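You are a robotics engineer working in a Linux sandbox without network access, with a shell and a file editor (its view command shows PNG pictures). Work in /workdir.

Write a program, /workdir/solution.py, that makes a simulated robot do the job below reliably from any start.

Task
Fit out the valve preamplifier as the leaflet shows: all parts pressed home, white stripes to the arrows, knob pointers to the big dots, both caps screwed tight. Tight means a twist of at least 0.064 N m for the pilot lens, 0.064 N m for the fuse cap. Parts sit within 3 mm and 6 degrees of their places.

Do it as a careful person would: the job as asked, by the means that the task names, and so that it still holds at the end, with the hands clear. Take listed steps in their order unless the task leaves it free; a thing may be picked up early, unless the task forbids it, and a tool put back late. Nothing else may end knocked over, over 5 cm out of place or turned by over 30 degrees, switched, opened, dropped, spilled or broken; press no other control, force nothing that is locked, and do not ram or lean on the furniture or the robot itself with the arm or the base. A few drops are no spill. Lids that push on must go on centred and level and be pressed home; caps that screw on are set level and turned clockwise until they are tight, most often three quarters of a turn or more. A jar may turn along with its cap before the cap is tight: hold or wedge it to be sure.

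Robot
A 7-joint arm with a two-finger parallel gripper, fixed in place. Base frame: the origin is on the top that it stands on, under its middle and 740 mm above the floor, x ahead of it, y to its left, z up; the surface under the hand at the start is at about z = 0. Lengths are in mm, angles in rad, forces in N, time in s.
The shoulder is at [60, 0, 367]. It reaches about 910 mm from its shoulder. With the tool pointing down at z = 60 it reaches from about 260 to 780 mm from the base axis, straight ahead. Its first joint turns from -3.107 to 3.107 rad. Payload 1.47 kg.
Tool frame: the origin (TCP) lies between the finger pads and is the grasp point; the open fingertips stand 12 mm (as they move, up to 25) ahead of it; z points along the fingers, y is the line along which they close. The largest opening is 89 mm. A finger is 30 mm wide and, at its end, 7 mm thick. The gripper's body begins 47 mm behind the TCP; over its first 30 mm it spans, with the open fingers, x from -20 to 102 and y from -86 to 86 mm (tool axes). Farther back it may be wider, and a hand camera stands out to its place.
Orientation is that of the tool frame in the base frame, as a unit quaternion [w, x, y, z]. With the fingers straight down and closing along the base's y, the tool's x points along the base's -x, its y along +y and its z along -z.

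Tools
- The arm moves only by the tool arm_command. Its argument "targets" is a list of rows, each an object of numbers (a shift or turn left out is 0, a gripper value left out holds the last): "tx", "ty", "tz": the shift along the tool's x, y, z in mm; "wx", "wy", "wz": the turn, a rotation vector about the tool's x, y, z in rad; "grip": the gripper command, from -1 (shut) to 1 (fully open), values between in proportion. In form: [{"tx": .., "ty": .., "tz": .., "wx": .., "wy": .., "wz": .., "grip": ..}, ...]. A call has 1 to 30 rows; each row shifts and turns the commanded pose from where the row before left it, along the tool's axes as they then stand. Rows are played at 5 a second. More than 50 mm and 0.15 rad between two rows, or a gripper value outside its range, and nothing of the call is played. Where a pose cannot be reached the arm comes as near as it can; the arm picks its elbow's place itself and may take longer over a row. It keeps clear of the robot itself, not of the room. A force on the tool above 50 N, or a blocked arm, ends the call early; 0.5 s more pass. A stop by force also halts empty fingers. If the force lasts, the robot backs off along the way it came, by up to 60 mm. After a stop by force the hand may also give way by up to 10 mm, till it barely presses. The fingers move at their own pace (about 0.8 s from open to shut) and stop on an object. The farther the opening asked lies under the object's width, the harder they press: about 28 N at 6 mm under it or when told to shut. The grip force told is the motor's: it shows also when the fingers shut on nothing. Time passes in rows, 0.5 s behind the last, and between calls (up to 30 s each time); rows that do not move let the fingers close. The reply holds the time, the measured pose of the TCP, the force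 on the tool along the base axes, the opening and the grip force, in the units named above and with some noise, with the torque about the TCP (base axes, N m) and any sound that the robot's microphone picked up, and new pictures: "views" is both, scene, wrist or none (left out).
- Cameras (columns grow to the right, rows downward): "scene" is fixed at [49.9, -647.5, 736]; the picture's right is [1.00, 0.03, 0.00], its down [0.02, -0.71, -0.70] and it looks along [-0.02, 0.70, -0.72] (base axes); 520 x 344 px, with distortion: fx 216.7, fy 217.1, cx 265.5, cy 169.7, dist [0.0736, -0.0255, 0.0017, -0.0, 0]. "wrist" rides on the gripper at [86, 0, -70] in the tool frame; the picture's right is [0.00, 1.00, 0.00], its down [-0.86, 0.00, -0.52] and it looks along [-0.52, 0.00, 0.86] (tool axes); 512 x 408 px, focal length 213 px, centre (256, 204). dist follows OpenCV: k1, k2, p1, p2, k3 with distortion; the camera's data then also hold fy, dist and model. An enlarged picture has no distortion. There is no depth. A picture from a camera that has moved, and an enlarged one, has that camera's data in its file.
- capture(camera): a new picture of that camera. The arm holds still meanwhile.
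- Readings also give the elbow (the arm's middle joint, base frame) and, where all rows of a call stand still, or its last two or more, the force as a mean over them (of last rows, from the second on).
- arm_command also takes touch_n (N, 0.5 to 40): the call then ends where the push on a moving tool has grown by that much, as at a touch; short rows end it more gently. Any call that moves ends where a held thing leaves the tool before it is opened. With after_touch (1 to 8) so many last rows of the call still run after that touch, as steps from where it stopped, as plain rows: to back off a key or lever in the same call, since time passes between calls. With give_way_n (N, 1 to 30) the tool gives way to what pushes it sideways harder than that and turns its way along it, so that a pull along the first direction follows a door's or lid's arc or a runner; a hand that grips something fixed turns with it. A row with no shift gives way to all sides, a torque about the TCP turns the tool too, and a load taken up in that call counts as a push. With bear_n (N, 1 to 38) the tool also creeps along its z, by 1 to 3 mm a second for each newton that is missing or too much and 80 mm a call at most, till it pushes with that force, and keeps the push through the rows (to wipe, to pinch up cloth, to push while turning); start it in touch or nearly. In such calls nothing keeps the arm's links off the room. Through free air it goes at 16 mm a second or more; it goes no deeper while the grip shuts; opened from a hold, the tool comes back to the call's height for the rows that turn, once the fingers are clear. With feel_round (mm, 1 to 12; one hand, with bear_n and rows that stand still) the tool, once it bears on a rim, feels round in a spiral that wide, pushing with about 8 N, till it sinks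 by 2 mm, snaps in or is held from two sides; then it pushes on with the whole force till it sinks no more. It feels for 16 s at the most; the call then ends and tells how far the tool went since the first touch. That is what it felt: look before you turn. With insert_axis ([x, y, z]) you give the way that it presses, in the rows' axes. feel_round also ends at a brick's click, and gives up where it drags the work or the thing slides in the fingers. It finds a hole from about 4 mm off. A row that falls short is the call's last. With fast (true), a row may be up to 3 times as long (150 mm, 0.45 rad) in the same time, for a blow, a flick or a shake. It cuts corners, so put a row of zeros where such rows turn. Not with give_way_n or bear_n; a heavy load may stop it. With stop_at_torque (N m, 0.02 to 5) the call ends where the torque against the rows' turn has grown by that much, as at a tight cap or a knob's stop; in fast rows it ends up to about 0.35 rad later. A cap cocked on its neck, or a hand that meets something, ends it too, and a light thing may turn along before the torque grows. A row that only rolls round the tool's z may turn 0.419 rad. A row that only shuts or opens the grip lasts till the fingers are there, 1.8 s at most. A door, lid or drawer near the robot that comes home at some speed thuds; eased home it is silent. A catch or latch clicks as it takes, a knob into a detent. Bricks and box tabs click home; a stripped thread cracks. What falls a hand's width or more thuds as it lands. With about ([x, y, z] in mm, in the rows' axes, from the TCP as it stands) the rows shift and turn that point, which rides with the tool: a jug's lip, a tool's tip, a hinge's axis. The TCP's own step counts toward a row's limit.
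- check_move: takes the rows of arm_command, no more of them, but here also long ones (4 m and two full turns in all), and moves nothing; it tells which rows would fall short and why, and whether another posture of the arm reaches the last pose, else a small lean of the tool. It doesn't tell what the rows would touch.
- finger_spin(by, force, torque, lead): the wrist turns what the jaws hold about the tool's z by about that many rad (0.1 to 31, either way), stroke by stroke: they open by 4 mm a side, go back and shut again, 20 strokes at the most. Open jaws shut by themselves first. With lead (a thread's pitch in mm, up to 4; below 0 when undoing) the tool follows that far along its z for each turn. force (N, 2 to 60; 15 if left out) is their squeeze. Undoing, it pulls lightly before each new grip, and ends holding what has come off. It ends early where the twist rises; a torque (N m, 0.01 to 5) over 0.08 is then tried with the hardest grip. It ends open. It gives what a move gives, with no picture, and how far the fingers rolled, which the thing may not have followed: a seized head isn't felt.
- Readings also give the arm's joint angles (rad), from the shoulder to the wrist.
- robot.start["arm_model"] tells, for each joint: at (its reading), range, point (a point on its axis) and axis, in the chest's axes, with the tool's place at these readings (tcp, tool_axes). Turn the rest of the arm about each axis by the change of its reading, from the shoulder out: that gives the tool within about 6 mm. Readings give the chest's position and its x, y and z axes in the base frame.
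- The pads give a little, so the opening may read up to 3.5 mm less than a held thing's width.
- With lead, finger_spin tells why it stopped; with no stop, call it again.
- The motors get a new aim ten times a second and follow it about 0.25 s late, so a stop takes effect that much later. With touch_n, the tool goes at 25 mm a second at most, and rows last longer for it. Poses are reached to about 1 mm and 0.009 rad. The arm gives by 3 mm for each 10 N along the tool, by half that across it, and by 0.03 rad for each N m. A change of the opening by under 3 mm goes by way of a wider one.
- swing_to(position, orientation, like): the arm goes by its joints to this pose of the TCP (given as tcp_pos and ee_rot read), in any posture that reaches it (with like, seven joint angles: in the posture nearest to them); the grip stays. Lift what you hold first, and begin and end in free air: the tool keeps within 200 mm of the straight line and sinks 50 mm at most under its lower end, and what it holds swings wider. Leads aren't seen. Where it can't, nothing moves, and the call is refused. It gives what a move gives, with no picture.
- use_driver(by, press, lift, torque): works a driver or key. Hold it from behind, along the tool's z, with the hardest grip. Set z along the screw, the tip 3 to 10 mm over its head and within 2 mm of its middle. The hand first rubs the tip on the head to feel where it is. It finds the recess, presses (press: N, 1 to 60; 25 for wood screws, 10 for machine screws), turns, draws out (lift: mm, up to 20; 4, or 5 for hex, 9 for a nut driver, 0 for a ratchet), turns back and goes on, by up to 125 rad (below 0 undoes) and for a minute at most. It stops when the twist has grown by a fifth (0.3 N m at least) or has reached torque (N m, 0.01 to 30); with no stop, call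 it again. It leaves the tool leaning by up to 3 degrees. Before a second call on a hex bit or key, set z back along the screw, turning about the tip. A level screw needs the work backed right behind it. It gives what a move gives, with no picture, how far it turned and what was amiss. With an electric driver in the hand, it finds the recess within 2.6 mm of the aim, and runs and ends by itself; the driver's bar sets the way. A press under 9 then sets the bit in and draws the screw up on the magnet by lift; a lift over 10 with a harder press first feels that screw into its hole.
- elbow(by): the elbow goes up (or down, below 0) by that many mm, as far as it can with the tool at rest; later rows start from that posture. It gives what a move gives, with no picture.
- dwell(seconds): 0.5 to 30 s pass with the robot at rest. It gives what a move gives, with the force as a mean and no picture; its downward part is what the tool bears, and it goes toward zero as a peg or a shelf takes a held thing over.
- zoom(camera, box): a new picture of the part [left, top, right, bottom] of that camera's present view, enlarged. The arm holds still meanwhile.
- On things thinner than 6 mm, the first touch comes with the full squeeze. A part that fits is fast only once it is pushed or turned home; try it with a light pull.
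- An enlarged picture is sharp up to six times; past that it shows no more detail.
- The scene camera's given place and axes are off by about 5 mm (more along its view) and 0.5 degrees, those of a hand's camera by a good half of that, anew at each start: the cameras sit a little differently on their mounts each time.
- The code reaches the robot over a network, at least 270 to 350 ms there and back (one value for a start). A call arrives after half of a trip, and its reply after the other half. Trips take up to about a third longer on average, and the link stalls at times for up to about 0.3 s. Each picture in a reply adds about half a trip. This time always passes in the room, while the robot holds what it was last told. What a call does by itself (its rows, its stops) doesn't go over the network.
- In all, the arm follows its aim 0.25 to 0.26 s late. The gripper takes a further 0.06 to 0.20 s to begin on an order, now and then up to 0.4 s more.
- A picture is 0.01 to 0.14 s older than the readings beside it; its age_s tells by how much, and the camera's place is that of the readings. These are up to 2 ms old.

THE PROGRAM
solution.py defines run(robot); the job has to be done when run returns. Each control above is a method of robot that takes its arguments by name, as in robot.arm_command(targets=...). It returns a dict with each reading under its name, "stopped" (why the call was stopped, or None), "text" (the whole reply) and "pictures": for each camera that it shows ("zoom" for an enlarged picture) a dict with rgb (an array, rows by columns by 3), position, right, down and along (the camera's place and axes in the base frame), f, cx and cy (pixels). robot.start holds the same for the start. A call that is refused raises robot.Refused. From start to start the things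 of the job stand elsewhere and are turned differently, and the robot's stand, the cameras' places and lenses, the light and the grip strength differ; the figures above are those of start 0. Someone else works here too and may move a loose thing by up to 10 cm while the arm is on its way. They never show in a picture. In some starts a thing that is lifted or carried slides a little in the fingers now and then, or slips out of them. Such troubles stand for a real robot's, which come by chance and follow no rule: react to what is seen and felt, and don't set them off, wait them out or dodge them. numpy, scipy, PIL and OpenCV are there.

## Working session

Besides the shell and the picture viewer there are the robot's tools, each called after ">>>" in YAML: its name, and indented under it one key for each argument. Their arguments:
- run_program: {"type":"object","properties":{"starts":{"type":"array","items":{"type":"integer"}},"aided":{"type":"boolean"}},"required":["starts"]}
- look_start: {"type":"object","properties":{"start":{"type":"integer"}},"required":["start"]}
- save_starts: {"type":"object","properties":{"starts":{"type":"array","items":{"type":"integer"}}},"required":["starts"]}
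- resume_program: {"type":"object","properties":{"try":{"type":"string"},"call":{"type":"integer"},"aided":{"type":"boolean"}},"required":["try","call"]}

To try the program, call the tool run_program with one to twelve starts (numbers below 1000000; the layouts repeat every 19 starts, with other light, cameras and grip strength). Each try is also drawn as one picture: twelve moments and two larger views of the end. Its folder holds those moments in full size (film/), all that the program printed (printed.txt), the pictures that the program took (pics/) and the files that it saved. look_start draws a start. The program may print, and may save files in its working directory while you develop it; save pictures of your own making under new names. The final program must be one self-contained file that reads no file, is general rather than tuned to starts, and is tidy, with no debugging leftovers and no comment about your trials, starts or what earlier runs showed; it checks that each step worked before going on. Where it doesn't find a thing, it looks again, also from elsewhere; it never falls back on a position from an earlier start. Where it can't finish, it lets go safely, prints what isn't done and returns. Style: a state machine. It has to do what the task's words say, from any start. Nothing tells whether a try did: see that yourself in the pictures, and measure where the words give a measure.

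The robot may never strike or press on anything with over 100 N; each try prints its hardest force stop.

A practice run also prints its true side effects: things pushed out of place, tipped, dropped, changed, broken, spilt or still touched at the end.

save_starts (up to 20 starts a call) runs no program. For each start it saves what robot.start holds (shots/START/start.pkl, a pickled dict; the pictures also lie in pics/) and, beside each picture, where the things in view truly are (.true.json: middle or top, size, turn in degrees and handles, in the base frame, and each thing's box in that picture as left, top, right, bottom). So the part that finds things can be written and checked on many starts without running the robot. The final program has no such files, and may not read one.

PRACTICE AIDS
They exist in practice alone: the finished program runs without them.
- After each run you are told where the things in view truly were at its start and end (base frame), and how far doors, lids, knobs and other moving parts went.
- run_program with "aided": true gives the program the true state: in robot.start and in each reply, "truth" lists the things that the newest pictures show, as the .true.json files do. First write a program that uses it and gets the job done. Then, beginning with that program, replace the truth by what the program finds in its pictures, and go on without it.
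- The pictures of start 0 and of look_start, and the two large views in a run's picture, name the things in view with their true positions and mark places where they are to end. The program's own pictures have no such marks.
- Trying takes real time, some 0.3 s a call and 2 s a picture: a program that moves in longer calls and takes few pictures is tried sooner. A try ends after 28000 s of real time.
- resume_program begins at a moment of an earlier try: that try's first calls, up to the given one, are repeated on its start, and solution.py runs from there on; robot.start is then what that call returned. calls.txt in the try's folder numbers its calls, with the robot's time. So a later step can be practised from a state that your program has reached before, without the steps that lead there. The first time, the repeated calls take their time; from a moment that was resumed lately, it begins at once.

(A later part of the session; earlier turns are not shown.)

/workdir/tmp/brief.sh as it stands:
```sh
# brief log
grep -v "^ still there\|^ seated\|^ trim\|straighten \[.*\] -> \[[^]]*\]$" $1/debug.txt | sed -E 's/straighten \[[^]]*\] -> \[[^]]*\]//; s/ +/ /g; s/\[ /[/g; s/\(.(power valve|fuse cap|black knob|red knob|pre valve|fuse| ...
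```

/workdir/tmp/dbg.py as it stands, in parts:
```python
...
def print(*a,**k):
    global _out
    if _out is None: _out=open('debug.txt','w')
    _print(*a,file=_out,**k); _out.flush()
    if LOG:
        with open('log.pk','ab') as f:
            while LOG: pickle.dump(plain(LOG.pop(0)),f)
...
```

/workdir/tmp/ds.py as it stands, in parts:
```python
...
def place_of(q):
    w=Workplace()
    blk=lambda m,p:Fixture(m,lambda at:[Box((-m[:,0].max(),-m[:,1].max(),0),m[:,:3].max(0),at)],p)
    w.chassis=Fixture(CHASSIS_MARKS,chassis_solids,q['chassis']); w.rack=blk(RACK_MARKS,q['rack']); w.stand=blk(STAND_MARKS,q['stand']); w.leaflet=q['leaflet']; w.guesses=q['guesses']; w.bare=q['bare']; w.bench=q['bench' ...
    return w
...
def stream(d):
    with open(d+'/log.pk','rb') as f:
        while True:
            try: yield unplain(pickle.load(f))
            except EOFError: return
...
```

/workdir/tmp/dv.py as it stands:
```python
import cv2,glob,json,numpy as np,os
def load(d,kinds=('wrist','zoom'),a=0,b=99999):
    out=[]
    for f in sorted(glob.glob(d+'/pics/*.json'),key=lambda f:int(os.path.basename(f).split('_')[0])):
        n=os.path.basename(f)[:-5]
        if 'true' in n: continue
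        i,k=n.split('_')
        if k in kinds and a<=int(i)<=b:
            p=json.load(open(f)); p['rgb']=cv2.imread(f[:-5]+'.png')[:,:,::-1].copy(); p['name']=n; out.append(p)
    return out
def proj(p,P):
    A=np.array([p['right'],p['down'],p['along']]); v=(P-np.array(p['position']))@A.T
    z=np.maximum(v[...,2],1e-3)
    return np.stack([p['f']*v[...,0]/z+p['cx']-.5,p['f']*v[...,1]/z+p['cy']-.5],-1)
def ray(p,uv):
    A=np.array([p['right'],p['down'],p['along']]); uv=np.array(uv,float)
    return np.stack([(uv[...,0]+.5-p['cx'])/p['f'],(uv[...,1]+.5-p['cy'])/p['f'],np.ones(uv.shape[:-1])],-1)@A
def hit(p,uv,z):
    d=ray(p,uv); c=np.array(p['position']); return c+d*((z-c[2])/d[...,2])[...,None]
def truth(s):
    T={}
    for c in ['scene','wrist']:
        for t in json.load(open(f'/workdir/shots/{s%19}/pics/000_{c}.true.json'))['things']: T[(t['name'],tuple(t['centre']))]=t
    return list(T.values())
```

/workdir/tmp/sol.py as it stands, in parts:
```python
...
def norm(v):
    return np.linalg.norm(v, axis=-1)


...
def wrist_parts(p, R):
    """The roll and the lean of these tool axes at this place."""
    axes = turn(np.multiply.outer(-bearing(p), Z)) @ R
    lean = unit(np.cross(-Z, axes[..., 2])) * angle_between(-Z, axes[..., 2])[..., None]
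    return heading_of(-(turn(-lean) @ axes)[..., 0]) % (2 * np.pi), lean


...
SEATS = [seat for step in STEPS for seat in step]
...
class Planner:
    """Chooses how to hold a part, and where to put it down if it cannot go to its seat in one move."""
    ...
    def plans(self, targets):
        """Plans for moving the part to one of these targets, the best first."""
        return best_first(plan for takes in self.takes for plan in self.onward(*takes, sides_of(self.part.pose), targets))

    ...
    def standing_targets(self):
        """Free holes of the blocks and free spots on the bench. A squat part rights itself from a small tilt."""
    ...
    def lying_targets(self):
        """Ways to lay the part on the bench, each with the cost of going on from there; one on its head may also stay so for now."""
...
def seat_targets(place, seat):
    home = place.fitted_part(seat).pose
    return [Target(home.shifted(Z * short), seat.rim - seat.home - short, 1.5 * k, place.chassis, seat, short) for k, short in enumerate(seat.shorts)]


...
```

>>> run_program:
  starts: [190,191,196,198,199,201,202,205,207,208]
  aided: true

```text
start 190: the program ran to its end; ended at 3098 s after 783 calls; force stops 0; side effects: none; picture: runs/028_start190/film.png
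truly, at the start (base frame, mm): preamplifier chassis middle [437.0, 162.0, 56.0], turned 137.0 degrees; short glass valve middle [801.0, 371.0, 15.0], turned -37.0 degrees; short glass valve middle [491.0, 317.0, 15.0], turned 47.0 degrees; short glass valve middle [712.0, 89.0, 39.0], turned 74.0 degrees; tall glass valve middle [854.0, 274.0, 19.0], turned 178.0 degrees; tall glass valve middle [795.0, 200.0, 18.0], turned 0.0 degrees; rectifier glass valve middle [649.0, 70.0, 47.0], turned -49.0 degrees; input transformer middle [741.0, 426.0, 18.0], turned -50.0 degrees; output transformer middle [439.0, 375.0, 35.0], turned 67.0 degrees; valve shield middle [576.0, -30.0, 43.0], turned -89.0 degrees; valve shield middle [309.0, -283.0, 43.0], turned -78.0 degrees; valve shield middle [67.0, -170.0, 43.0], turned -156.0 degrees; pointer knob middle [413.0, -121.0, 10.0], turned 43.0 degrees; pointer knob middle [327.0, -31.0, 10.0], turned 176.0 degrees; pointer knob middle [335.0, -218.0, 10.0], turned -42.0 degrees; pointer knob middle [421.0, -188.0, 10.0], turned 96.0 degrees
truly, at the end (base frame, mm): preamplifier chassis middle [437.0, 162.0, 56.0], turned 137.0 degrees; short glass valve middle [801.0, 371.0, 15.0], turned -37.0 degrees; short glass valve middle [491.0, 317.0, 15.0], turned 47.0 degrees; short glass valve middle [712.0, 89.0, 39.0], turned 74.0 degrees; tall glass valve middle [854.0, 274.0, 19.0], turned 178.0 degrees; tall glass valve middle [668.0, 287.0, 59.0], turned -67.0 degrees; rectifier glass valve middle [384.0, 116.0, 103.0], turned 139.0 degrees; input transformer middle [741.0, 426.0, 18.0], turned -50.0 degrees; output transformer middle [439.0, 375.0, 35.0], turned 67.0 degrees; valve shield middle [576.0, -30.0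, 43.0], turned -89.0 degrees; valve shield middle [309.0, -283.0, 43.0], turned -78.0 degrees; valve shield middle [67.0, -170.0, 43.0], turned -156.0 degrees; pointer knob middle [413.0, -121.0, 10.0], turned 43.0 degrees; pointer knob middle [327.0, -31.0, 10.0], turned 176.0 degrees; pointer knob middle [335.0, -218.0, 10.0], turned -42.0 degrees; pointer knob middle [421.0, -188.0, 10.0], turned 96.0 degrees
rol)(**arguments)
                 ~~~~~~~~~~~~~~~~~~~~~~~~~~~~^^^^^^^^^^^^^
  File "solution.py", line 2551, in f
    if time.time()-s.t0>LIMIT[0] or s.t>LIMIT[1]: raise RuntimeError('watchdog')
                                                  ^^^^^^^^^^^^^^^^^^^^^^^^^^^^^^
RuntimeError: watchdog

fitted 1 t 3097.9 cpu 1978 MB 230

start 191: the program ran to its end; ended at 1416 s after 797 calls; force stops 0; side effects: none; picture: runs/028_start191/film.png
truly, at the start (base frame, mm): preamplifier chassis middle [275.0, 390.0, 56.0], turned -90.0 degrees; short glass valve middle [135.0, 799.0, 39.0], turned -99.0 degrees; short glass valve middle [79.0, 652.0, 39.0], turned -76.0 degrees; short glass valve middle [434.0, 677.0, 39.0], turned 20.0 degrees; tall glass valve middle [90.0, 556.0, 19.0], turned -13.0 degrees; tall glass valve middle [111.0, 483.0, 19.0], turned 116.0 degrees; rectifier glass valve middle [401.0, 600.0, 47.0], turned -83.0 degrees; input transformer middle [259.0, 604.0, 41.0], turned -61.0 degrees; output transformer middle [101.0, 360.0, 35.0], turned -119.0 degrees; valve shield middle [429.0, 371.0, 43.0], turned -111.0 degrees; valve shield middle [231.0, 118.0, 43.0], turned -34.0 degrees; valve shield middle [318.0, 173.0, 43.0], turned 156.0 degrees; pointer knob middle [307.0, 88.0, 10.0], turned -135.0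 degrees; pointer knob middle [411.0, -47.0, 10.0], turned 77.0 degrees; pointer knob middle [432.0, 165.0, 10.0], turned -25.0 degrees; pointer knob middle [280.0, -67.0, 10.0], turned 97.0 degrees
truly, at the end (base frame, mm): preamplifier chassis middle [275.0, 390.0, 56.0], turned -90.0 degrees; short glass valve middle [281.0, 390.0, 95.0], turned -90.0 degrees; short glass valve middle [281.0, 454.0, 95.0], turned -89.0 degrees; short glass valve middle [281.0, 326.0, 95.0], turned -92.0 degrees; tall glass valve middle [345.0, 450.0, 109.0], turned -91.0 degrees; tall glass valve middle [345.0, 518.0, 109.0], turned -91.0 degrees; rectifier glass valve middle [345.0, 382.0, 103.0], turned -90.0 degrees; input transformer middle [281.0, 518.0, 91.0], turned -90.0 degrees; output transformer middle [281.0, 262.0, 91.0], turned -89.0 degrees; valve shield middle [281.0, 326.0, 97.0], turned 82.0 degrees; valve shield middle [281.0, 454.0, 97.0], turned 84.0 degrees; valve shield middle [281.0, 390.0, 97.0], turned -88.0 degrees; pointer knob middle [209.0, 471.0, 66.0], turned -90.0 degrees; pointer knob middle [209.0, 417.0, 66.0], turned -90.0 degrees; pointer knob middle [209.0, 363.0, 66.0], turned -89.0 degrees; pointer knob middle [209.0, 309.0, 66.0], turned -90.0 degrees
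fitted 19 t 1415.9 cpu 276 MB 226

start 196: the program ran to its end; ended at 2848 s after 1755 calls; force stops 1, the hardest at 50 N; side effects: none; picture: runs/028_start196/film.png
truly, at the start (base frame, mm): preamplifier chassis middle [208.0, 288.0, 56.0], turned -3.0 degrees; short glass valve middle [128.0, 435.0, 39.0], turned 152.0 degrees; short glass valve middle [194.0, 690.0, 39.0], turned 56.0 degrees; short glass valve middle [18.0, 617.0, 39.0], turned 60.0 degrees; tall glass valve middle [397.0, 663.0, 19.0], turned -170.0 degrees; tall glass valve middle [370.0, 734.0, 20.0], turned -36.0 degrees; rectifier glass valve middle [275.0, 435.0, 47.0], turned 137.0 degrees; input transformer middle [426.0, 384.0, 35.0], turned -68.0 degrees; output transformer middle [105.0, 548.0, 35.0], turned 132.0 degrees; valve shield middle [389.0, 77.0, 43.0], turned -140.0 degrees; valve shield middle [422.0, 148.0, 43.0], turned 156.0 degrees; valve shield middle [258.0, 126.0, 43.0], turned -26.0 degrees; pointer knob middle [429.0, 291.0, 10.0], turned -84.0 degrees; pointer knob middle [399.0, -55.0, 10.0], turned -154.0 degrees; pointer knob middle [416.0, 220.0, 10.0], turned -80.0 degrees; pointer knob middle [480.0, -65.0, 10.0], turned 179.0 degrees
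truly, at the end (base frame, mm): preamplifier chassis middle [204.0, 319.0, 56.0], turned -5.0 degrees; cartridge fuse middle [333.0, 242.0, 70.0], turned 15.0 degrees; tall glass valve middle [82.0, 399.0, 109.0], turned -5.0 degrees; tall glass valve middle [150.0, 393.0, 109.0], turned -6.0 degrees; rectifier glass valve middle [218.0, 388.0, 103.0], turned -4.0 degrees; input transformer middle [77.0, 335.0, 91.0], turned -4.0 degrees; output transformer middle [332.0, 315.0, 91.0], turned -5.0 degrees; valve shield middle [204.0, 325.0, 97.0], turned -156.0 degrees; valve shield middle [268.0, 320.0, 97.0], turned 54.0 degrees; valve shield middle [141.0, 330.0, 97.0], turned 42.0 degrees; pointer knob middle [118.0, 259.0, 66.0], turned -5.0 degrees; pointer knob middle [172.0, 255.0, 66.0], turned -4.0 degrees; pointer knob middle [226.0, 251.0, 66.0], turned -3.0 degrees; pointer knob middle [280.0, 246.0, 66.0], turned -4.0 degrees; pilot bulb middle [538.0, -206.0, 5.0], turned -1.0 degrees; pilot lens middle [184.0, -72.0, 16.0], turned 53.0 degrees
fitted 16 t 2847.9 cpu 665 MB 227

start 198: the program ran to its end; ended at 1601 s after 865 calls; force stops 0; side effects: none; picture: runs/028_start198/film.png
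truly, at the start (base frame, mm): preamplifier chassis middle [462.0, -146.0, 56.0], turned -135.0 degrees; short glass valve middle [445.0, 183.0, 39.0], turned -122.0 degrees; short glass valve middle [167.0, 209.0, 18.0], turned 54.0 degrees; short glass valve middle [278.0, -98.0, 39.0], turned 118.0 degrees; tall glass valve middle [352.0, 3.0, 19.0], turned 100.0 degrees; tall glass valve middle [209.0, -10.0, 19.0], turned -171.0 degrees; rectifier glass valve middle [249.0, -213.0, 47.0], turned -133.0 degrees; input transformer middle [366.0, 236.0, 35.0], turned 129.0 degrees; output transformer middle [399.0, 43.0, 35.0], turned 146.0 degrees; valve shield middle [796.0, -231.0, 43.0], turned 19.0 degrees; valve shield middle [699.0, -412.0, 43.0], turned 118.0 degrees; valve shield middle [673.0, -146.0, 43.0], turned -10.0 degrees; pointer knob middle [603.0, -195.0, 10.0], turned 124.0 degrees; pointer knob middle [742.0, -194.0, 10.0], turned 81.0 degrees; pointer knob middle [621.0, -267.0, 10.0], turned -112.0 degrees; pilot lens middle [803.0, -351.0, 16.0], turned -96.0 degrees
truly, at the end (base frame, mm): preamplifier chassis middle [462.0, -146.0, 56.0], turned -135.0 degrees; short glass valve middle [421.0, -196.0, 95.0], turned -135.0 degrees; tall glass valve middle [553.0, -153.0, 109.0], turned -134.0 degrees; tall glass valve middle [601.0, -105.0, 109.0], turned -137.0 degrees; rectifier glass valve middle [506.0, -201.0, 103.0], turned -136.0 degrees; input transformer middle [556.0, -60.0, 91.0], turned -135.0 degrees; output transformer middle [376.0, -241.0, 91.0], turned -135.0 degrees; valve shield middle [466.0, -150.0, 97.0], turned -175.0 degrees; valve shield middle [421.0, -196.0, 97.0], turned -45.0 degrees; valve shield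 middle [511.0, -105.0, 97.0], turned -105.0 degrees; pointer knob middle [472.0, -42.0, 66.0], turned -133.0 degrees; pointer knob middle [396.0, -119.0, 66.0], turned -136.0 degrees; pointer knob middle [434.0, -81.0, 66.0], turned -134.0 degrees; pointer knob middle [358.0, -157.0, 66.0], turned -135.0 degrees; pilot lens middle [510.0, -4.0, 74.0], turned -69.0 degrees; fuse cap middle [320.0, -195.0, 78.0], turned -161.0 degrees
fitted 19 t 1601.3 cpu 354 MB 232

start 199: the program ran to its end; ended at 2227 s after 1177 calls; force stops 0; side effects: amp fuse cap is still touched; picture: runs/028_start199/film.png
truly, at the start (base frame, mm): preamplifier chassis middle [335.0, -208.0, 56.0], turned 180.0 degrees; short glass valve middle [693.0, -393.0, 39.0], turned 62.0 degrees; short glass valve middle [635.0, -360.0, 39.0], turned -106.0 degrees; short glass valve middle [450.0, -379.0, 39.0], turned -121.0 degrees; tall glass valve middle [737.0, -292.0, 19.0], turned -4.0 degrees; tall glass valve middle [580.0, -395.0, 19.0], turned 0.0 degrees; rectifier glass valve middle [377.0, -371.0, 47.0], turned 154.0 degrees; input transformer middle [590.0, -12.0, 35.0], turned -50.0 degrees; output transformer middle [484.0, -34.0, 35.0], turned -91.0 degrees; valve shield middle [211.0, -39.0, 43.0], turned -79.0 degrees; valve shield middle [197.0, -376.0, 43.0], turned 32.0 degrees; valve shield middle [44.0, -317.0, 43.0], turned 83.0 degrees; pointer knob middle [-76.0, -489.0, 10.0], turned 153.0 degrees; pointer knob middle [338.0, -61.0, 10.0], turned -159.0 degrees; pointer knob middle [64.0, -258.0, 10.0], turned 101.0 degrees; pointer knob middle [135.0, -189.0, 10.0], turned -82.0 degrees
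truly, at the end (base frame, mm): preamplifier chassis middle [335.0, -208.0, 56.0], turned 180.0 degrees; cartridge fuse middle [200.0, -141.0, 70.0], turned -32.0 degrees; tall glass valve middle [395.0, -278.0, 109.0], turned -178.0 degrees; tall glass valve middle [463.0, -278.0, 109.0], turned 179.0 degrees; rectifier glass valve middle [327.0, -278.0, 103.0], turned 180.0 degrees; input transformer middle [463.0, -214.0, 91.0], turned 177.0 degrees; output transformer middle [207.0, -213.0, 91.0], turned 179.0 degrees; valve shield middle [335.0, -214.0, 97.0], turned 166.0 degrees; valve shield middle [271.0, -214.0, 97.0], turned -148.0 degrees; valve shield middle [399.0, -214.0, 97.0], turned 143.0 degrees; pointer knob middle [254.0, -142.0, 66.0], turned 178.0 degrees; pointer knob middle [308.0, -142.0, 66.0], turned 180.0 degrees; pointer knob middle [362.0, -142.0, 66.0], turned -180.0 degrees; pointer knob middle [416.0, -142.0, 66.0], turned 179.0 degrees; pilot lens middle [470.0, -142.0, 74.0], turned -110.0 degrees; fuse cap middle [200.0, -141.0, 79.0], turned -136.0 degrees
fitted 18 t 2226.9 cpu 480 MB 225

start 201: the program ran to its end; ended at 2100 s after 1228 calls; force stops 0; side effects: none; picture: runs/028_start201/film.png
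truly, at the start (base frame, mm): preamplifier chassis middle [258.0, 298.0, 56.0], turned -93.0 degrees; short glass valve middle [-4.0, 377.0, 39.0], turned 32.0 degrees; short glass valve middle [88.0, 667.0, 39.0], turned 171.0 degrees; short glass valve middle [456.0, 649.0, 39.0], turned 112.0 degrees; tall glass valve middle [338.0, 635.0, 59.0], turned -110.0 degrees; tall glass valve middle [111.0, 514.0, 18.0], turned -76.0 degrees; rectifier glass valve middle [438.0, 447.0, 47.0], turned -152.0 degrees; input transformer middle [23.0, 599.0, 35.0], turned -23.0 degrees; output transformer middle [509.0, 552.0, 35.0], turned -122.0 degrees; valve shield middle [508.0, 14.0, 43.0], turned 172.0 degrees; valve shield middle [437.0, 86.0, 43.0], turned 113.0 degrees; valve shield middle [374.0, -170.0, 43.0], turned 48.0 degrees; pointer knob middle [404.0, 228.0, 10.0], turned 65.0 degrees; pointer knob middle [436.0, 301.0, 10.0], turned -116.0 degrees; pointer knob middle [314.0, 89.0, 10.0], turned 138.0 degrees; pointer knob middle [455.0, -127.0, 10.0], turned -125.0 degrees
truly, at the end (base frame, mm): preamplifier chassis middle [258.0, 298.0, 56.0], turned -93.0 degrees; cartridge fuse middle [433.0, 123.0, 3.0], turned 97.0 degrees; tall glass valve middle [331.0, 355.0, 109.0], turned -93.0 degrees; tall glass valve middle [334.0, 423.0, 109.0], turned -94.0 degrees; rectifier glass valve middle [328.0, 287.0, 103.0], turned -93.0 degrees; input transformer middle [270.0, 425.0, 91.0], turned -94.0 degrees; output transformer middle [259.0, 170.0, 91.0], turned -92.0 degrees; valve shield middle [261.0, 234.0, 97.0], turned 24.0 degrees; valve shield middle [264.0, 298.0, 97.0], turned -69.0 degrees; valve shield middle [267.0, 361.0, 97.0],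 turned 46.0 degrees; pointer knob middle [196.0, 382.0, 66.0], turned -91.0 degrees; pointer knob middle [194.0, 328.0, 66.0], turned -92.0 degrees; pointer knob middle [191.0, 274.0, 66.0], turned -93.0 degrees; pointer knob middle [189.0, 220.0, 66.0], turned -91.0 degrees; pilot lens middle [423.0, -55.0, 16.0], turned -140.0 degrees; fuse cap middle [225.0, -21.0, 12.0], turned 36.0 degrees
fitted 16 t 2100.1 cpu 366 MB 229

start 202: the program ran to its end; ended at 1682 s after 900 calls; force stops 0; side effects: none; picture: runs/028_start202/film.png
truly, at the start (base frame, mm): preamplifier chassis middle [275.0, 190.0, 56.0], turned -90.0 degrees; short glass valve middle [72.0, 346.0, 39.0], turned 28.0 degrees; short glass valve middle [112.0, 614.0, 39.0], turned 40.0 degrees; short glass valve middle [420.0, 590.0, 39.0], turned -84.0 degrees; tall glass valve middle [194.0, 635.0, 21.0], turned 24.0 degrees; tall glass valve middle [150.0, 398.0, 19.0], turned 5.0 degrees; rectifier glass valve middle [413.0, 482.0, 47.0], turned -63.0 degrees; input transformer middle [431.0, 331.0, 35.0], turned 70.0 degrees; output transformer middle [503.0, 448.0, 35.0], turned 148.0 degrees; valve shield middle [322.0, -46.0, 43.0], turned -164.0 degrees; valve shield middle [423.0, 224.0, 43.0], turned 71.0 degrees; valve shield middle [379.0, -189.0, 43.0], turned 113.0 degrees; pointer knob middle [414.0, 41.0, 10.0], turned -76.0 degrees; pointer knob middle [427.0, -40.0, 10.0], turned -175.0 degrees; pointer knob middle [390.0, -100.0, 10.0], turned 94.0 degrees; pointer knob middle [211.0, -204.0, 10.0], turned 32.0 degrees
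truly, at the end (base frame, mm): preamplifier chassis middle [275.0, 190.0, 56.0], turned -90.0 degrees; short glass valve middle [281.0, 190.0, 95.0], turned -90.0 degrees; short glass valve middle [281.0, 126.0, 95.0], turned -89.0 degrees; tall glass valve middle [345.0, 250.0, 109.0], turned -90.0 degrees; tall glass valve middle [345.0, 318.0, 109.0], turned -90.0 degrees; rectifier glass valve middle [345.0, 182.0, 103.0], turned -90.0 degrees; input transformer middle [281.0, 318.0, 91.0], turned -91.0 degrees; output transformer middle [281.0, 62.0, 91.0], turned -90.0 degrees; valve shield middle [281.0, 254.0, 97.0], turned -112.0 degrees; valve shield middle [281.0, 190.0, 97.0], turned 139.0 degrees; valve shield middle [281.0, 126.0, 97.0], turned -81.0 degrees; pointer knob middle [209.0, 271.0, 66.0], turned -92.0 degrees; pointer knob middle [209.0, 163.0, 66.0], turned -90.0 degrees; pointer knob middle [209.0, 217.0, 66.0], turned -91.0 degrees; pointer knob middle [209.0, 109.0, 66.0], turned -87.0 degrees; pilot lens middle [209.0, 325.0, 74.0], turned 141.0 degrees
fitted 19 t 1681.6 cpu 349 MB 232

start 205: the program ran to its end; ended at 2816 s after 489 calls; force stops 0; side effects: none; picture: runs/028_start205/film.png
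truly, at the start (base frame, mm): preamplifier chassis middle [390.0, -275.0, 56.0], turned 180.0 degrees; short glass valve middle [633.0, -18.0, 39.0], turned 127.0 degrees; short glass valve middle [603.0, -122.0, 39.0], turned 116.0 degrees; short glass valve middle [371.0, -70.0, 39.0], turned -172.0 degrees; tall glass valve middle [695.0, -398.0, 19.0], turned -76.0 degrees; tall glass valve middle [448.0, -47.0, 19.0], turned 126.0 degrees; rectifier glass valve middle [702.0, -489.0, 47.0], turned -75.0 degrees; input transformer middle [760.0, -122.0, 35.0], turned -139.0 degrees; output transformer middle [594.0, -426.0, 18.0], turned -3.0 degrees; valve shield middle [-17.0, -386.0, 43.0], turned -177.0 degrees; valve shield middle [59.0, -461.0, 43.0], turned 101.0 degrees; valve shield middle [65.0, -206.0, 43.0], turned -118.0 degrees; pointer knob middle [-14.0, -454.0, 10.0], turned -142.0 degrees; pointer knob middle [186.0, -364.0, 10.0], turned -161.0 degrees; pointer knob middle [151.0, -482.0, 10.0], turned 98.0 degrees; pointer knob middle [402.0, -417.0, 10.0], turned 180.0 degrees
truly, at the end (base frame, mm): preamplifier chassis middle [390.0, -275.0, 56.0], turned -180.0 degrees; short glass valve middle [633.0, -18.0, 39.0], turned 127.0 degrees; short glass valve middle [603.0, -122.0, 39.0], turned 116.0 degrees; short glass valve middle [371.0, -70.0, 39.0], turned -172.0 degrees; tall glass valve middle [683.0, -400.0, 18.0], turned -79.0 degrees; tall glass valve middle [448.0, -47.0, 19.0], turned 126.0 degrees; rectifier glass valve middle [382.0, -345.0, 103.0], turned -180.0 degrees; input transformer middle [760.0, -122.0, 35.0], turned -139.0 degrees; output transformer middle [594.0, -426.0, 18.0], turned -3.0 degrees; valve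 shield middle [-17.0, -386.0, 43.0], turned -177.0 degrees; valve shield middle [59.0, -461.0, 43.0], turned 101.0 degrees; valve shield middle [65.0, -206.0, 43.0], turned -118.0 degrees; pointer knob middle [-14.0, -454.0, 10.0], turned -142.0 degrees; pointer knob middle [186.0, -364.0, 10.0], turned -161.0 degrees; pointer knob middle [151.0, -482.0, 10.0], turned 98.0 degrees; pointer knob middle [402.0, -417.0, 10.0], turned 180.0 degrees
rol)(**arguments)
                 ~~~~~~~~~~~~~~~~~~~~~~~~~~~~^^^^^^^^^^^^^
  File "solution.py", line 2551, in f
    if time.time()-s.t0>LIMIT[0] or s.t>LIMIT[1]: raise RuntimeError('watchdog')
                                                  ^^^^^^^^^^^^^^^^^^^^^^^^^^^^^^
RuntimeError: watchdog

fitted 1 t 2816.2 cpu 2258 MB 218

start 207: the program ran to its end; ended at 2883 s after 1531 calls; force stops 26, the hardest at 86 N; side effects: none; picture: runs/028_start207/film.png
truly, at the start (base frame, mm): preamplifier chassis middle [138.0, 377.0, 56.0], turned 13.0 degrees; cartridge fuse middle [186.0, 191.0, 16.0], turned 71.0 degrees; short glass valve middle [403.0, 704.0, 39.0], turned 67.0 degrees; short glass valve middle [77.0, 561.0, 39.0], turned -102.0 degrees; short glass valve middle [341.0, 567.0, 24.0], turned -160.0 degrees; tall glass valve middle [445.0, 469.0, 19.0], turned -150.0 degrees; tall glass valve middle [267.0, 560.0, 18.0], turned -90.0 degrees; rectifier glass valve middle [483.0, 681.0, 47.0], turned 107.0 degrees; input transformer middle [404.0, 609.0, 35.0], turned -11.0 degrees; output transformer middle [367.0, 479.0, 35.0], turned 102.0 degrees; valve shield middle [434.0, 257.0, 43.0], turned -56.0 degrees; valve shield middle [384.0, 130.0, 43.0], turned -144.0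 degrees; valve shield middle [275.0, 72.0, 43.0], turned -143.0 degrees; pointer knob middle [360.0, -25.0, 10.0], turned 173.0 degrees; pointer knob middle [288.0, -20.0, 10.0], turned -51.0 degrees; pointer knob middle [469.0, 121.0, 10.0], turned 135.0 degrees
truly, at the end (base frame, mm): preamplifier chassis middle [146.0, 370.0, 56.0], turned 22.0 degrees; tall glass valve middle [1.0, 387.0, 109.0], turned 22.0 degrees; tall glass valve middle [64.0, 412.0, 109.0], turned 23.0 degrees; rectifier glass valve middle [127.0, 438.0, 103.0], turned 23.0 degrees; input transformer middle [25.0, 327.0, 92.0], turned 23.0 degrees; valve shield middle [144.0, 375.0, 97.0], turned -61.0 degrees; valve shield middle [84.0, 351.0, 97.0], turned -31.0 degrees; pilot lens middle [45.0, 258.0, 76.0], turned -41.0 degrees; valve block middle [270.0, 675.0, 10.0], turned -90.0 degrees; pink synthesiser lead middle [336.0, 884.0, 3.0]; purple synthesiser lead middle [263.0, 883.0, 3.0]; blue synthesiser lead middle [409.0, 884.0, 3.0]; white synthesiser lead middle [190.0, 884.0, 3.0]; leaflet middle [579.0, 390.0, 133.0], turned -90.0 degrees; pink patch plug middle [317.0, 979.0, 6.0], turned 111.0 degrees; purple patch plug middle [282.0, 979.0, 6.0], turned 132.0 degrees
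fitted 18 t 2882.9 cpu 698 MB 252

start 208: the program ran to its end; ended at 1770 s after 930 calls; force stops 0; side effects: none; picture: runs/028_start208/film.png
truly, at the start (base frame, mm): preamplifier chassis middle [415.0, 163.0, 56.0], turned -44.0 degrees; short glass valve middle [800.0, 306.0, 19.0], turned -48.0 degrees; short glass valve middle [538.0, 356.0, 39.0], turned 13.0 degrees; short glass valve middle [676.0, 373.0, 39.0], turned 26.0 degrees; tall glass valve middle [726.0, 141.0, 19.0], turned -61.0 degrees; tall glass valve middle [639.0, 160.0, 59.0], turned -95.0 degrees; rectifier glass valve middle [804.0, 195.0, 16.0], turned 45.0 degrees; input transformer middle [479.0, 397.0, 35.0], turned -31.0 degrees; output transformer middle [585.0, 299.0, 41.0], turned -150.0 degrees; valve shield middle [326.0, 8.0, 43.0], turned 136.0 degrees; valve shield middle [177.0, -249.0, 43.0], turned 139.0 degrees; valve shield middle [194.0, -108.0, 43.0], turned -58.0 degrees; pointer knob middle [351.0, -47.0, 10.0], turned 172.0 degrees; pointer knob middle [283.0, -149.0, 10.0], turned -43.0 degrees; pointer knob middle [531.0, -42.0, 10.0], turned 177.0 degrees; pointer knob middle [293.0, -216.0, 10.0], turned 141.0 degrees
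truly, at the end (base frame, mm): preamplifier chassis middle [415.0, 162.0, 56.0], turned -44.0 degrees; tall glass valve middle [420.0, 254.0, 109.0], turned -46.0 degrees; tall glass valve middle [371.0, 302.0, 109.0], turned -44.0 degrees; rectifier glass valve middle [469.0, 207.0, 103.0], turned -44.0 degrees; input transformer middle [327.0, 255.0, 91.0], turned -44.0 degrees; output transformer middle [512.0, 78.0, 91.0], turned -45.0 degrees; valve shield middle [373.0, 211.0, 97.0], turned -152.0 degrees; valve shield middle [419.0, 167.0, 97.0], turned -179.0 degrees; valve shield middle [465.0, 122.0, 97.0], turned -15.0 degrees; pointer knob middle [428.0, 59.0, 66.0], turned -46.0 degrees; pointer knob middle [389.0, 96.0, 66.0], turned -44.0 degrees; pointer knob middle [350.0, 134.0, 66.0], turned -45.0 degrees; pointer knob middle [311.0, 171.0, 66.0], turned -44.0 degrees; pilot lens middle [272.0, 208.0, 74.0], turned -14.0 degrees; fuse cap middle [467.0, 21.0, 78.0], turned 168.0 degrees; leaflet middle [650.0, -169.0, 133.0], turned -135.0 degrees
fitted 19 t 1769.8 cpu 412 MB 235
```

```bash
cd /workdir; sh tmp/brief.sh runs/028_start190 150 | grep -v "^ identify" | head -70
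```

```text
calibrated ['0.91'] [436.1 162. -0. ] [-3.4 2.5 2.4 2.9 -3.8 -4. ]
calibrated ['0.90'] [436.1 162. 0. ] [-3.8 1.2 2.4 0.1 -2.7 -2.9]
survey [436.1 162. 0. ] 137.4 19 [-3.832 1.215 2.443 0. -0.003 -0.003]
early []
== left power valve t 144
 study power valve [854.3 274.3 18.3] [-0.05 -1. 0.02] mark 0.22 views 5 TRUE[-0.3 -0.3 0.7] tilt 90/89
 no plan; take cost inf
 neighbour power valve
 study power valve [795.5 200.2 18.4] [-0. 1. 0.01] mark 0.50 views 3 TRUE[-0.5 -0.2 -0.4] tilt 90/89
 plan 4.4 [122. -345. 18.] slant 105 gap 7.0 w 32
 take miss [-0.3 -0.1 -0.6] width 32.0 force [0.9 0.4 0.5] 27.6
 in hand: 0.55/0.54 [2. 1. 0.] share 0.53 moved [-0.2 -0. -0. ] 0.1 mark 0.0 0.00 TRUE[-0.8 -0.4 0. ] tilt 91/90
== left power valve t 345
 study power valve [173.9 -340.8 18.1] [1. 0.05 0. ] mark 0.77 views 2 TRUE[0.1 -0.2 -0.1] tilt 90/90
 plan 2.1 [668. 286. 6.] slant 45 gap 7.0 w 36.8
 take miss [-0.1 -0.3 -0.3] width 36.5 force [1.1 -0.7 -0.4] 27.5
 fixture 0.78 [0.1 1. 0. ] in hand: 0.81/0.81 [0. 0. 0.] share 0.80 moved [-0.1 -0. 0. ] 0.2 mark 0.0 0.00 TRUE[-0.4 0.3 0.6] tilt 0/0 yaw 2.3
== left power valve t 402
 study power valve [854.3 274.7 17.9] [-0.04 -1. 0.02] mark 0.23 views 5 TRUE[-0.3 -0.7 1.1] tilt 90/89
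 no plan; take cost inf
 no push among 0
== right power valve t 501
 study power valve [854.2 274.6 19. ] [-0.04 -1. 0. ] mark 0.00 views 5 TRUE[-0.2 -0.6 0. ] tilt 90/90
 no plan; take cost 3.8
 no push among 0
== right power valve t 593
 study power valve [854.5 274.5 18.1] [-0.04 -1. 0.01] mark 0.27 views 5 TRUE[-0.5 -0.5 0.9] tilt 90/89
 no plan; take cost inf
 no push among 0
== right power valve t 685
 study power valve [854.3 274.8 19.1] [-0.04 -1. -0.01] mark 0.00 views 5 TRUE[-0.3 -0.8 -0.1] tilt 90/90
 no plan; take cost inf
 no push among 0
== right power valve t 770
 study power valve [854.1 274.7 18.4] [-0.04 -1. 0.01] mark 0.25 views 5 TRUE[-0.1 -0.7 0.6] tilt 90/89
 no plan; take cost inf
 no push among 0
== rectifier t 848
 study rectifier [648.3 70.1 46.6] [0. 0. 1.] mark 0.76 views 3 TRUE[0.7 -0.1 0.4] tilt 0/0 yaw 0.9
 plan 0.0 seat slant 0 gap 7.0 w 28
 take miss [-1. -0.2 0.9] width 30.8 force [0.1 0.5 -0.3] 28.6
 fixture 0.88 [0.4 -0.3 0. ] in hand: 0.68/0.68 [-2. 0. 0.] share 0.53 moved [-0.4 0. -0.2] 0.4 mark 0.0 0.00 TRUE[-0.4 0.2 -0.3] tilt 1/1 yaw 1.7
== left power valve t 912
 study power valve [854.4 274.6 18. ] [-0.05 -1. 0.02] mark 0.26 views 5 TRUE[-0.4 -0.6 1. ] tilt 90/89
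 no plan; take cost inf
 no push among 0
== left power valve t 990
 study power valve [854.2 274.9 19. ] [-0.04 -1. -0.01] mark 0.20 views 5 TRUE[-0.2 -0.9 0. ] tilt 90/90
 no plan; take cost inf
 no push among 0
== left power valve t 1066
 study power valve [854.4 274.6 17.8] [-0.04 -1. 0.02] mark 0.28 views 5 TRUE[-0.4 -0.6 1.2] tilt 90/89
 no plan; take cost inf
 no push among 0
== left power valve t 1145
 study power valve [854.2 274.9 18.9] [-0.04 -1. -0. ] mark 0.22 views 5 TRUE[-0.2 -0.9 0.1] tilt 90/90
 no plan; take cost inf
 no push among 0
== right power valve t 1221
 study power valve [854.4 274.7 18. ] [-0.04 -1. 0.01] mark 0.27 views 5 TRUE[-0.4 -0.7 1. ] tilt 90/89
 no plan; take cost inf
 no push among 0
== right power valve t 1306
 study power valve [854.2 274.9 19.2] [-0.04 -1. -0. ] mark 0.00 views 5 TRUE[-0.2 -0.9 -0.2] tilt 90/90
 no plan; take cost 3.8
 no push among 0
== right power valve t 1394
 study power valve [854.3 274.6 17.9] [-0.04 -1. 0.01] mark 0.28 views 5 TRUE[-0.3 -0.6 1.1] tilt 90/89
 no plan; take cost inf
 no push among 0
```

```bash
cd /workdir; sh tmp/brief.sh runs/028_start205 150 | grep -v "^ identify" | head -50
```

```text
calibrated ['0.95'] [390.1 -276.3 -0. ] [1.1 -1. 1.3 4.3 3. 5.3]
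calibrated ['0.94'] [390.1 -276.2 -0. ] [0.7 -0.7 1.6 5.3 3.7 6. ]
survey [390.1 -276.2 -0. ] 179.9 19 [0.715 -0.746 1.589 0.005 0.004 0.006]
early []
== left power valve t 125
 study power valve [694.6 -397.8 18.8] [0.97 0.24 0.01] mark 0.83 views 2 TRUE[0.4 -0.2 0.2] tilt 90/89
 no plan; take cost 2.0
 push 2.8 [759. -372. 49.] [-22. -6. 0.] [-0.48 0.3 0.83]
 pushed [-21. -7. -1.1] [0. -0.1 0.2] None
 pushed [-21. -7. -1.1] [0. -0.1 0.2] None
 study power valve [682.6 -399.7 18.6] [0.98 0.19 0.01] mark 0.87 views 2 TRUE[0.4 -0.3 -0.6] tilt 90/90
 no plan; take cost 1.5
 no push among 0
== left power valve t 320
 study power valve [683. -399.7 18.8] [0.98 0.2 0. ] mark 0.84 views 2 TRUE[0. -0.3 -0.8] tilt 90/90
 no plan; take cost 1.5
 no push among 0
== left power valve t 396
 study power valve [683.1 -399.8 18.4] [0.98 0.19 0.01] mark 0.84 views 2 TRUE[-0.1 -0.2 -0.4] tilt 90/89
 no plan; take cost 1.9
 no push among 0
== right power valve t 468
 study power valve [683. -399.7 18.9] [0.98 0.2 0.01] mark 0.85 views 2 TRUE[-0. -0.3 -0.9] tilt 90/90
 no plan; take cost 1.5
 no push among 0
== right power valve t 543
 study power valve [682.8 -399.7 18.7] [0.98 0.2 0.01] mark 0.83 views 2 TRUE[0.2 -0.3 -0.7] tilt 90/89
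 no plan; take cost 1.5
 no push among 0
== right power valve t 618
 study power valve [682.8 -399.8 18.9] [0.98 0.2 0.01] mark 0.85 views 2 TRUE[0.2 -0.2 -0.9] tilt 90/90
 no plan; take cost 1.5
 no push among 0
== right power valve t 689
 study power valve [682.9 -399.7 18.6] [0.98 0.2 0.01] mark 0.84 views 2 TRUE[0.1 -0.3 -0.6] tilt 90/89
 no plan; take cost 1.9
 no push among 0
== rectifier t 754
 study rectifier [702.3 -489.3 46.6] [-0. 0. 1.] mark 0.64 views 2 TRUE[-0.3 0.3 0.4] tilt 0/0 yaw 0.3
 plan 1.0 seat slant 30 gap 7.0 w 28
 take miss [-0.2 -0.1 -0.2] width 30.8 force [-1.3 0.3 0.8] 20.7
 fixture 0.94 [0.4 -0.1 0. ] in hand: 0.56/0.54 [-1. -1. -0.05] share 0.48 moved [0. 0. -0.1] 0.0 mark 0.0 0.00 TRUE[0.7 -0.8 -0.2] tilt 1/0 yaw 0.2
== left power valve t 811
 study power valve [682.8 -399.9 18.6] [0.98 0.19 0.01] mark 0.57 views 3 TRUE[0.2 -0.1 -0.6] tilt 90/89
 no plan; take cost 1.9
 no push among 0
== left power valve t 889
 study power valve [683.4 -399.7 19.1] [0.98 0.2 0.01] mark 0.85 views 2 TRUE[-0.4 -0.3 -1.1] tilt 90/89
 no plan; take cost 1.5
 no push among 0
```

```bash
cd /workdir; grep -n "check_move" runs/028_start205/texts.txt | cut -c1-420 | sed -n 1,22p; cat src/10_arm.py
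```

```text
60:60 check_move None None None None None | every row is in reach
63:63 check_move None None None None None | every row is in reach
66:66 check_move None None None None None | every row is in reach
69:69 check_move None None None None None | every row is in reach
72:72 check_move None None None None None | every row is in reach
75:75 check_move None None None None None | every row is in reach
78:78 check_move None None None None None | every row is in reach
81:81 check_move None None None None None | every row is in reach
88:88 check_move None None None None None | every row is in reach
97:97 check_move None None None None None | every row is in reach
100:100 check_move None None None None None | every row is in reach
107:107 check_move None None None None None | every row is in reach
110:110 check_move None None None None None | every row is in reach
117:117 check_move None None None None None | every row is in reach
120:120 check_move None None None None None | every row is in reach
127:127 check_move None None None None None | every row is in reach
130:130 check_move None None None None None | every row is in reach
137:137 check_move None None None None None | every row is in reach
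140:140 check_move None None None None None | every row is in reach
147:147 check_move None None None None None | every row is in reach
150:150 check_move None None None None None | every row is in reach
157:157 check_move None None None None None | every row is in reach


# ----------------------------------------------------------------------- arm

SHOULDER = vec(60, 0, 367)
UPPER_ARM, FOREARM, WRIST_OFFSET, FLANGE = 297.7, 351.2, 76.0, 247.0
NEAREST_UPRIGHT, NEAREST_FLIPPED = 224.0, 152.0
SHUT, FULL_OPENING = 1.0, 88.8
LENS_PLACE = vec(86, 0, -70)
LENS_AXES = np.array([[0, 1, 0], [-0.8564, 0, -0.5164], [-0.5164, 0, 0.8564]]).T
STRAIGHT_DOWN = np.diag([-1.0, 1, -1])


def bearing(p):
    return heading_of(p - SHOULDER)


def stretch(p):
    return norm((p - SHOULDER)[..., :2])


def wrist_axes(side, roll, lean):
    """Tool axes from a bearing, and a roll and a lean counted from it. At roll 0 the camera looks outward."""
    return turn(np.multiply.outer(side, Z)) @ turn(lean) @ turn(np.multiply.outer(roll, Z)) @ STRAIGHT_DOWN


def wrist_parts(p, R):
    """The roll and the lean of these tool axes at this place."""
    axes = turn(np.multiply.outer(-bearing(p), Z)) @ R
    lean = unit(np.cross(-Z, axes[..., 2])) * angle_between(-Z, axes[..., 2])[..., None]
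    return heading_of(-(turn(-lean) @ axes)[..., 0]) % (2 * np.pi), lean


def links(p, R):
    """Roughly how the arm stands for these poses of the tool: where its wrist is, the way of its forearm,
    the way from the wrist to the tool's axis, and how far the wrist bends away from its dead point."""
    tool = R[..., 2]
    flange = p - FLANGE * tool - SHOULDER
    offset = outward = unit(square_to(tool, level(heading_of(flange))))
    for _ in range(3):
        wrist = flange - WRIST_OFFSET * offset
        span = norm(wrist) + 1e-6
        drop = np.arccos(np.clip((span ** 2 + FOREARM ** 2 - UPPER_ARM ** 2) / (2 * span * FOREARM), -1, 1))
        pitch = np.arcsin(wrist[..., 2] / span) - drop - 12.7 * DEG
        forearm = np.cos(pitch)[..., None] * level(heading_of(wrist)) + np.sin(pitch)[..., None] * Z
        bend = dot(forearm, outward)
        offset = unit(square_to(tool, forearm) + outward * np.maximum(0.5 - bend, 0)[..., None])
    return SHOULDER + wrist, forearm, offset, bend


def joint_room(p, R):
    """The room left to stretch the arm and to fold it, from its base, and to roll, lean and bend its wrist; 1 is ample."""
    tool, back = R[..., 2], -R[..., 0]
    wrist, _, offset, bend = links(p, R)
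    roll, lean = wrist_parts(p, R)
    roll = roll + wrap(np.arctan2(dot(np.cross(back, offset), tool), dot(back, offset)) - roll)
    span, folded = norm(wrist - SHOULDER), 135 + 500 * np.clip(0.1 - bend, 0, 0.32)
    return np.stack([(UPPER_ARM + FOREARM - 3 - span) / 50, (span - folded) / 50, (stretch(p - FLANGE * tool) - 170) / 50,
                     (np.pi - np.abs(roll - np.pi) - 0.35) / 0.6, (1.25 - norm(lean)) / 0.9, np.maximum(bend + 0.6, 0.3)])


def strain(p, R):
    """How awkward these poses are for the arm: from 0, to infinite where it cannot take them."""
    room = joint_room(p, R)
    return np.where(room.min(0) > 0, np.sum((1 - np.minimum(room, 1)) ** 2, 0), np.inf)


def needs_flip(p, R):
    """Whether the tool is upright and so near the robot that the wrist has to stand on its far side."""
    return (stretch(p) < NEAREST_UPRIGHT) & (R[..., 2, 2] < -0.99)


def strain_with_flip(p, R):
    flips = (stretch(p) > NEAREST_FLIPPED - 3) & (np.abs(wrist_parts(p, R)[0] - 5) < 0.35)
    return np.where(needs_flip(p, R), np.where(flips, 0.8, np.inf), strain(p, R))


def arc(start, goal):
    """Poses along a swing round the base on which the wrist keeps off its end stop."""
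    def spread(pose):
        roll, lean = wrist_parts(pose.p, pose.R)
        return np.r_[stretch(pose.p), bearing(pose.p), pose.p[2], roll, lean]

    first, last = spread(start), spread(goal)
    change = np.abs(last - first)
    way = np.hypot(norm(change[[0, 2]]), change[1] * max(first[0], last[0]))
    count = int(max(way / 46, (abs(last[1] + last[3] - first[1] - first[3]) + norm(change[4:])) / 0.14)) + 1
    return [Pose(SHOULDER * vec(1, 1, 0) + radius * level(side) + z * Z, wrist_axes(side, roll, lean))
            for radius, side, z, roll, *lean in np.linspace(first, last, count + 1)[1:]]


class Arm:
    """Moves the tool. Every move is counted from the measured pose, so that errors do not add up."""

    def __init__(self, robot):
        self.robot = robot
        self.reply, self.model = robot.start, robot.start["arm_model"]
        self.news = ""

    @property
    def pose(self):
        w, x, y, z = self.reply["ee_rot"]
        return Pose(self.reply["tcp_pos"], Rotation.from_quat([x, y, z, w]).as_matrix())

    @property
    def force(self):
        return np.array(self.reply["ft_force"], float)

    @property
    def width(self):
        return float(self.reply["width"])

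    @property
    def joints(self):
        return np.array(self.reply["joint angles"], float)

    def pose_at(self, joints):
        """Where the tool is with these joint angles."""
        model, pose = self.model, Pose(SHOULDER * Z)
        for angle, point, axis in zip(joints - model["at"], np.array(model["point"]), np.array(model["axis"])):
            pose = pose @ Pose(point, turn(axis * angle)) @ Pose(-point)
        return pose @ Pose(model["tcp"], np.transpose(model["tool_axes"]))

    def call(self, control, **arguments):
        """Works one of the robot's controls; tells whether nothing hindered it."""
        self.reply = getattr(self.robot, control)(**arguments)
        self.news += self.reply["text"]
        return not self.hindrance

    @property
    def hindrance(self):
        return self.reply["stopped"] or next((words for words in ("out of reach", "leant on something") if words in self.reply["text"]), None)

    def rows(self, poses, step=48.0, roll=0.148):
        """The rows that lead in straight legs through these poses."""
        rows, at = [], self.pose
        for goal in poses:
            shift, angle = at.gap(goal)
            count = max(int(np.ceil(max(shift / step, angle / roll))), 1)
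            for here in [at.blend(goal, (k + 1) / count) for k in range(count)]:
                move = at.inverse() @ here
                rows.append(dict(zip(("tx", "ty", "tz", "wx", "wy", "wz"), map(float, np.r_[move.p, rotvec_of(move.R)]))))
                at = here
        return rows

    def follow(self, poses, step=48.0, opening=None, **options):
        """Goes through these poses; tells whether nothing stopped it."""
        rows = self.rows(poses, step)
        if opening is not None:
            rows[0].update(self.grip_row(opening))
        return all(self.call("arm_command", targets=rows[first:first + 30], **options) for first in range(0, len(rows), 30))

    def shift(self, by, step=48.0, **options):
        return self.follow([self.pose.shifted(by)], step, **options)

    def swing(self, joints):
        """Goes through free air to these joint angles, if the robot finds a way."""
        pose = self.pose_at(joints)
        x, y, z, w = Rotation.from_matrix(pose.R).as_quat()
        with suppress(self.robot.Refused):
            self.call("swing_to", position=pose.p.tolist(), orientation=[w, x, y, z], like=joints.tolist())

    def course_to(self, joints):
        """The poses of the tool on the joints' direct way to these angles."""
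        return [self.pose_at(via) for via in np.linspace(self.joints, joints, 25)[1:]]

    def close_in(self, goal, way, stations, step=8.0, **options):
        """Nears a pose from along this way, halting at these distances to put its course right."""
        return all(self.follow([goal.shifted(way * distance)], step, **options) for distance in stations)

    def trim(self, goal, **options):
        """Takes out what the joints' friction has left of a miss across the upright."""
        for _ in range(5):
            print("", (self.pose.p - goal.p)[:2].round(1), end="")  # DEBUG
            if norm((self.pose.p - goal.p)[:2]) > 0.4 and not self.follow([self.pose.blend(goal, 0.7)], **options):
                return False
        return True

    def ease_off(self):
        """Takes back the push that the arm's springiness holds."""
        for _ in range(5):
            if norm(self.force) > 3:
                self.shift(self.force * 0.25)

    @staticmethod
    def grip_row(opening):
        return {"grip": float(np.clip(2 * opening / FULL_OPENING - 1, -1, 1))}

    def grip(self, opening):
        self.call("arm_command", targets=[self.grip_row(opening)])

    def can_follow(self, opening, *legs):
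        """Asks the robot whether, with this opening, it can go through these lists of poses one after the other."""
        some = [leg[k] for leg in legs for k in np.unique(np.linspace(len(leg) - 1, 0, 28 // len(legs)).round().astype(int))]
        rows = [{**row, **self.grip_row(opening)} for row in self.rows(some, 4000.0, 3.2)]
        try:
            return "every row is in reach" in self.robot.check_move(targets=rows)["text"]
        except self.robot.Refused:
            return len(legs) > 1 and self.can_follow(opening, *legs[:-1])
```

```bash
cd /workdir; cat tmp/t26.py | head -50; cat > tmp/t80.py <<'E'
from ds import *
import sys
def case(d,k):
    e=[e for e in stream(d) if e[0]=='noplan'][k]; w=place_of(e[1]); w.fitted=[SEATS[i] for i in e[1]['fitted']]
    part=min(w.guesses,key=lambda g:norm(g.middle-e[2].middle)+(not g.sure)); return w,part
if __name__=='__main__':
  for d,k in (('runs/028_start205',0),('runs/028_start205',1),('runs/028_start190',1),('runs/028_start190',2)):
    w,part=case(d,k); pl=Planner(w,part); t=time.time()
    print(d,part.middle,part.axis,'take',pl.take_cost,[(g.width,len(g.cost)) for g,_,_ in pl.takes])
    for name,T in (('seat',seat_targets(w,SEATS[0])),('stand',pl.standing_targets()),('lie',pl.lying_targets())):
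        P=pl.plans(T); print('  ',name,len(T),['%.1f'%p.cost for p in P],'%.0fs'%(time.time()-t))
        for p in P[:2]: print('       take',p.take.p.round(),p.take.R[:,2].round(2),'roll %.1f'%wrist_parts(p.take.p,p.take.R)[0],'put',p.put.p.round(),p.put.R[:,2].round(2),'roll %.1f'%wrist_parts(p.put.p,p.put.R)[0])
E
OMP_NUM_THREADS=1 python3 tmp/t80.py
```

```text
from ds import *
def why(w,part,target=None,P=None):
    P=P or Planner(w,part)
    for waist in part.shape.waists:
        g=grips_of(part.shape,waist); sl=np.round(angle_between(g.R[:,:,2],-Z)/DEG*np.sign(g.R[:,2,0]))
        pose=target.pose if target else part.pose
        p,R=g.around(pose,sides_of(pose)); st=strain(p,R); c=P.put_costs(g,target,sides_of(pose)) if target else P.costs(g,pose,sides_of(pose),3.5)
        print(part.kind,waist,part.middle.round(),part.axis,' '.join('%d:%d/%d'%(s,np.isfinite(c[sl==s]).sum(),np.isfinite(st[sl==s]).sum()) for s in np.unique(sl)))
def topview(w,f='/workdir/tmp/a.png',mid=vec(400,0,0),half=800,cell=2.0):
    r=Relief(w.solids(),mid,half,cell,(0,)); h=r.layers[0].reshape(r.count,-1); im=cv2.applyColorMap(np.clip(h*1.6,0,255).astype(np.uint8),cv2.COLORMAP_JET)
    im[(w.chart.at(w.bench,np.stack(np.meshgrid(*(r.corner[k]+cell*np.arange(r.count) for k in (0,1)),[0]),-1)[:,:,0])<.5)&(h==0)]=0
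    for q in w.loose():
        u=((q.pose.p[:2]-r.corner)/cell).astype(int); cv2.circle(im,tuple(map(int,u)),3,(255,255,255),-1)
    cv2.circle(im,tuple(map(int,(SHOULDER[:2]-r.corner)/cell)),int(717/cell),(255,255,255),1)
    im=np.ascontiguousarray(im[::-1]); cv2.imwrite(f,im); return im
def near(w,xy): return min(w.loose(),key=lambda p:norm(p.middle[:2]-xy))
runs/028_start205 [ 694.57 -397.78   18.83] [0.97 0.24 0.01] take 1.96641372330114 [(32, 64)]
   seat 1 [] 28s
   stand 6 [] 29s
   lie 8 ['4.6', '4.6', '4.6', '4.6', '4.6', '4.6', '4.7', '4.9'] 30s
       take [ 655. -408.   36.] [ 0.26  0.07 -0.96] roll 0.8 put [ -76. -542.   36.] [-0.26  0.01 -0.97] roll 4.9
       take [ 655. -408.   36.] [ 0.26  0.07 -0.96] roll 4.0 put [ -76. -542.   36.] [-0.26  0.01 -0.97] roll 1.8
runs/028_start205 [ 682.59 -399.67   18.63] [0.98 0.19 0.01] take 1.4813298358405504 [(36.8, 4), (32, 62)]
   seat 1 [] 24s
   stand 6 [] 25s
   lie 8 ['4.1', '4.1', '4.1', '4.2', '4.4', '4.5', '4.5', '4.6'] 27s
       take [ 642. -408.   36.] [ 0.26  0.05 -0.96] roll 3.9 put [ -76. -542.   36.] [-0.26  0.01 -0.97] roll 1.8
       take [ 642. -408.   36.] [ 0.26  0.05 -0.96] roll 0.8 put [ -76. -542.   36.] [-0.26  0.01 -0.97] roll 4.9
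runs/028_start190 [854.33 274.72  17.94] [-0.04 -1.    0.02] take inf []
   seat 1 [] 19s
   stand 6 [] 19s
   lie 8 [] 19s
runs/028_start190 [854.18 274.59  18.96] [-0.04 -1.    0.  ] take 3.835635306917827 [(36.8, 4)]
   seat 1 [] 20s
   stand 6 [] 21s
   lie 8 ['6.4', '6.4', '6.5', '6.5', '6.5', '6.5', '6.5', '6.5'] 21s
       take [841. 246.  39.] [ 0.49  0.24 -0.84] roll 1.3 put [ 147. -363.   42.] [ 0.13  0.28 -0.95] roll 1.9
       take [841. 246.  39.] [ 0.49  0.24 -0.84] roll 4.4 put [ 147. -363.   42.] [ 0.13  0.28 -0.95] roll 5.0
```

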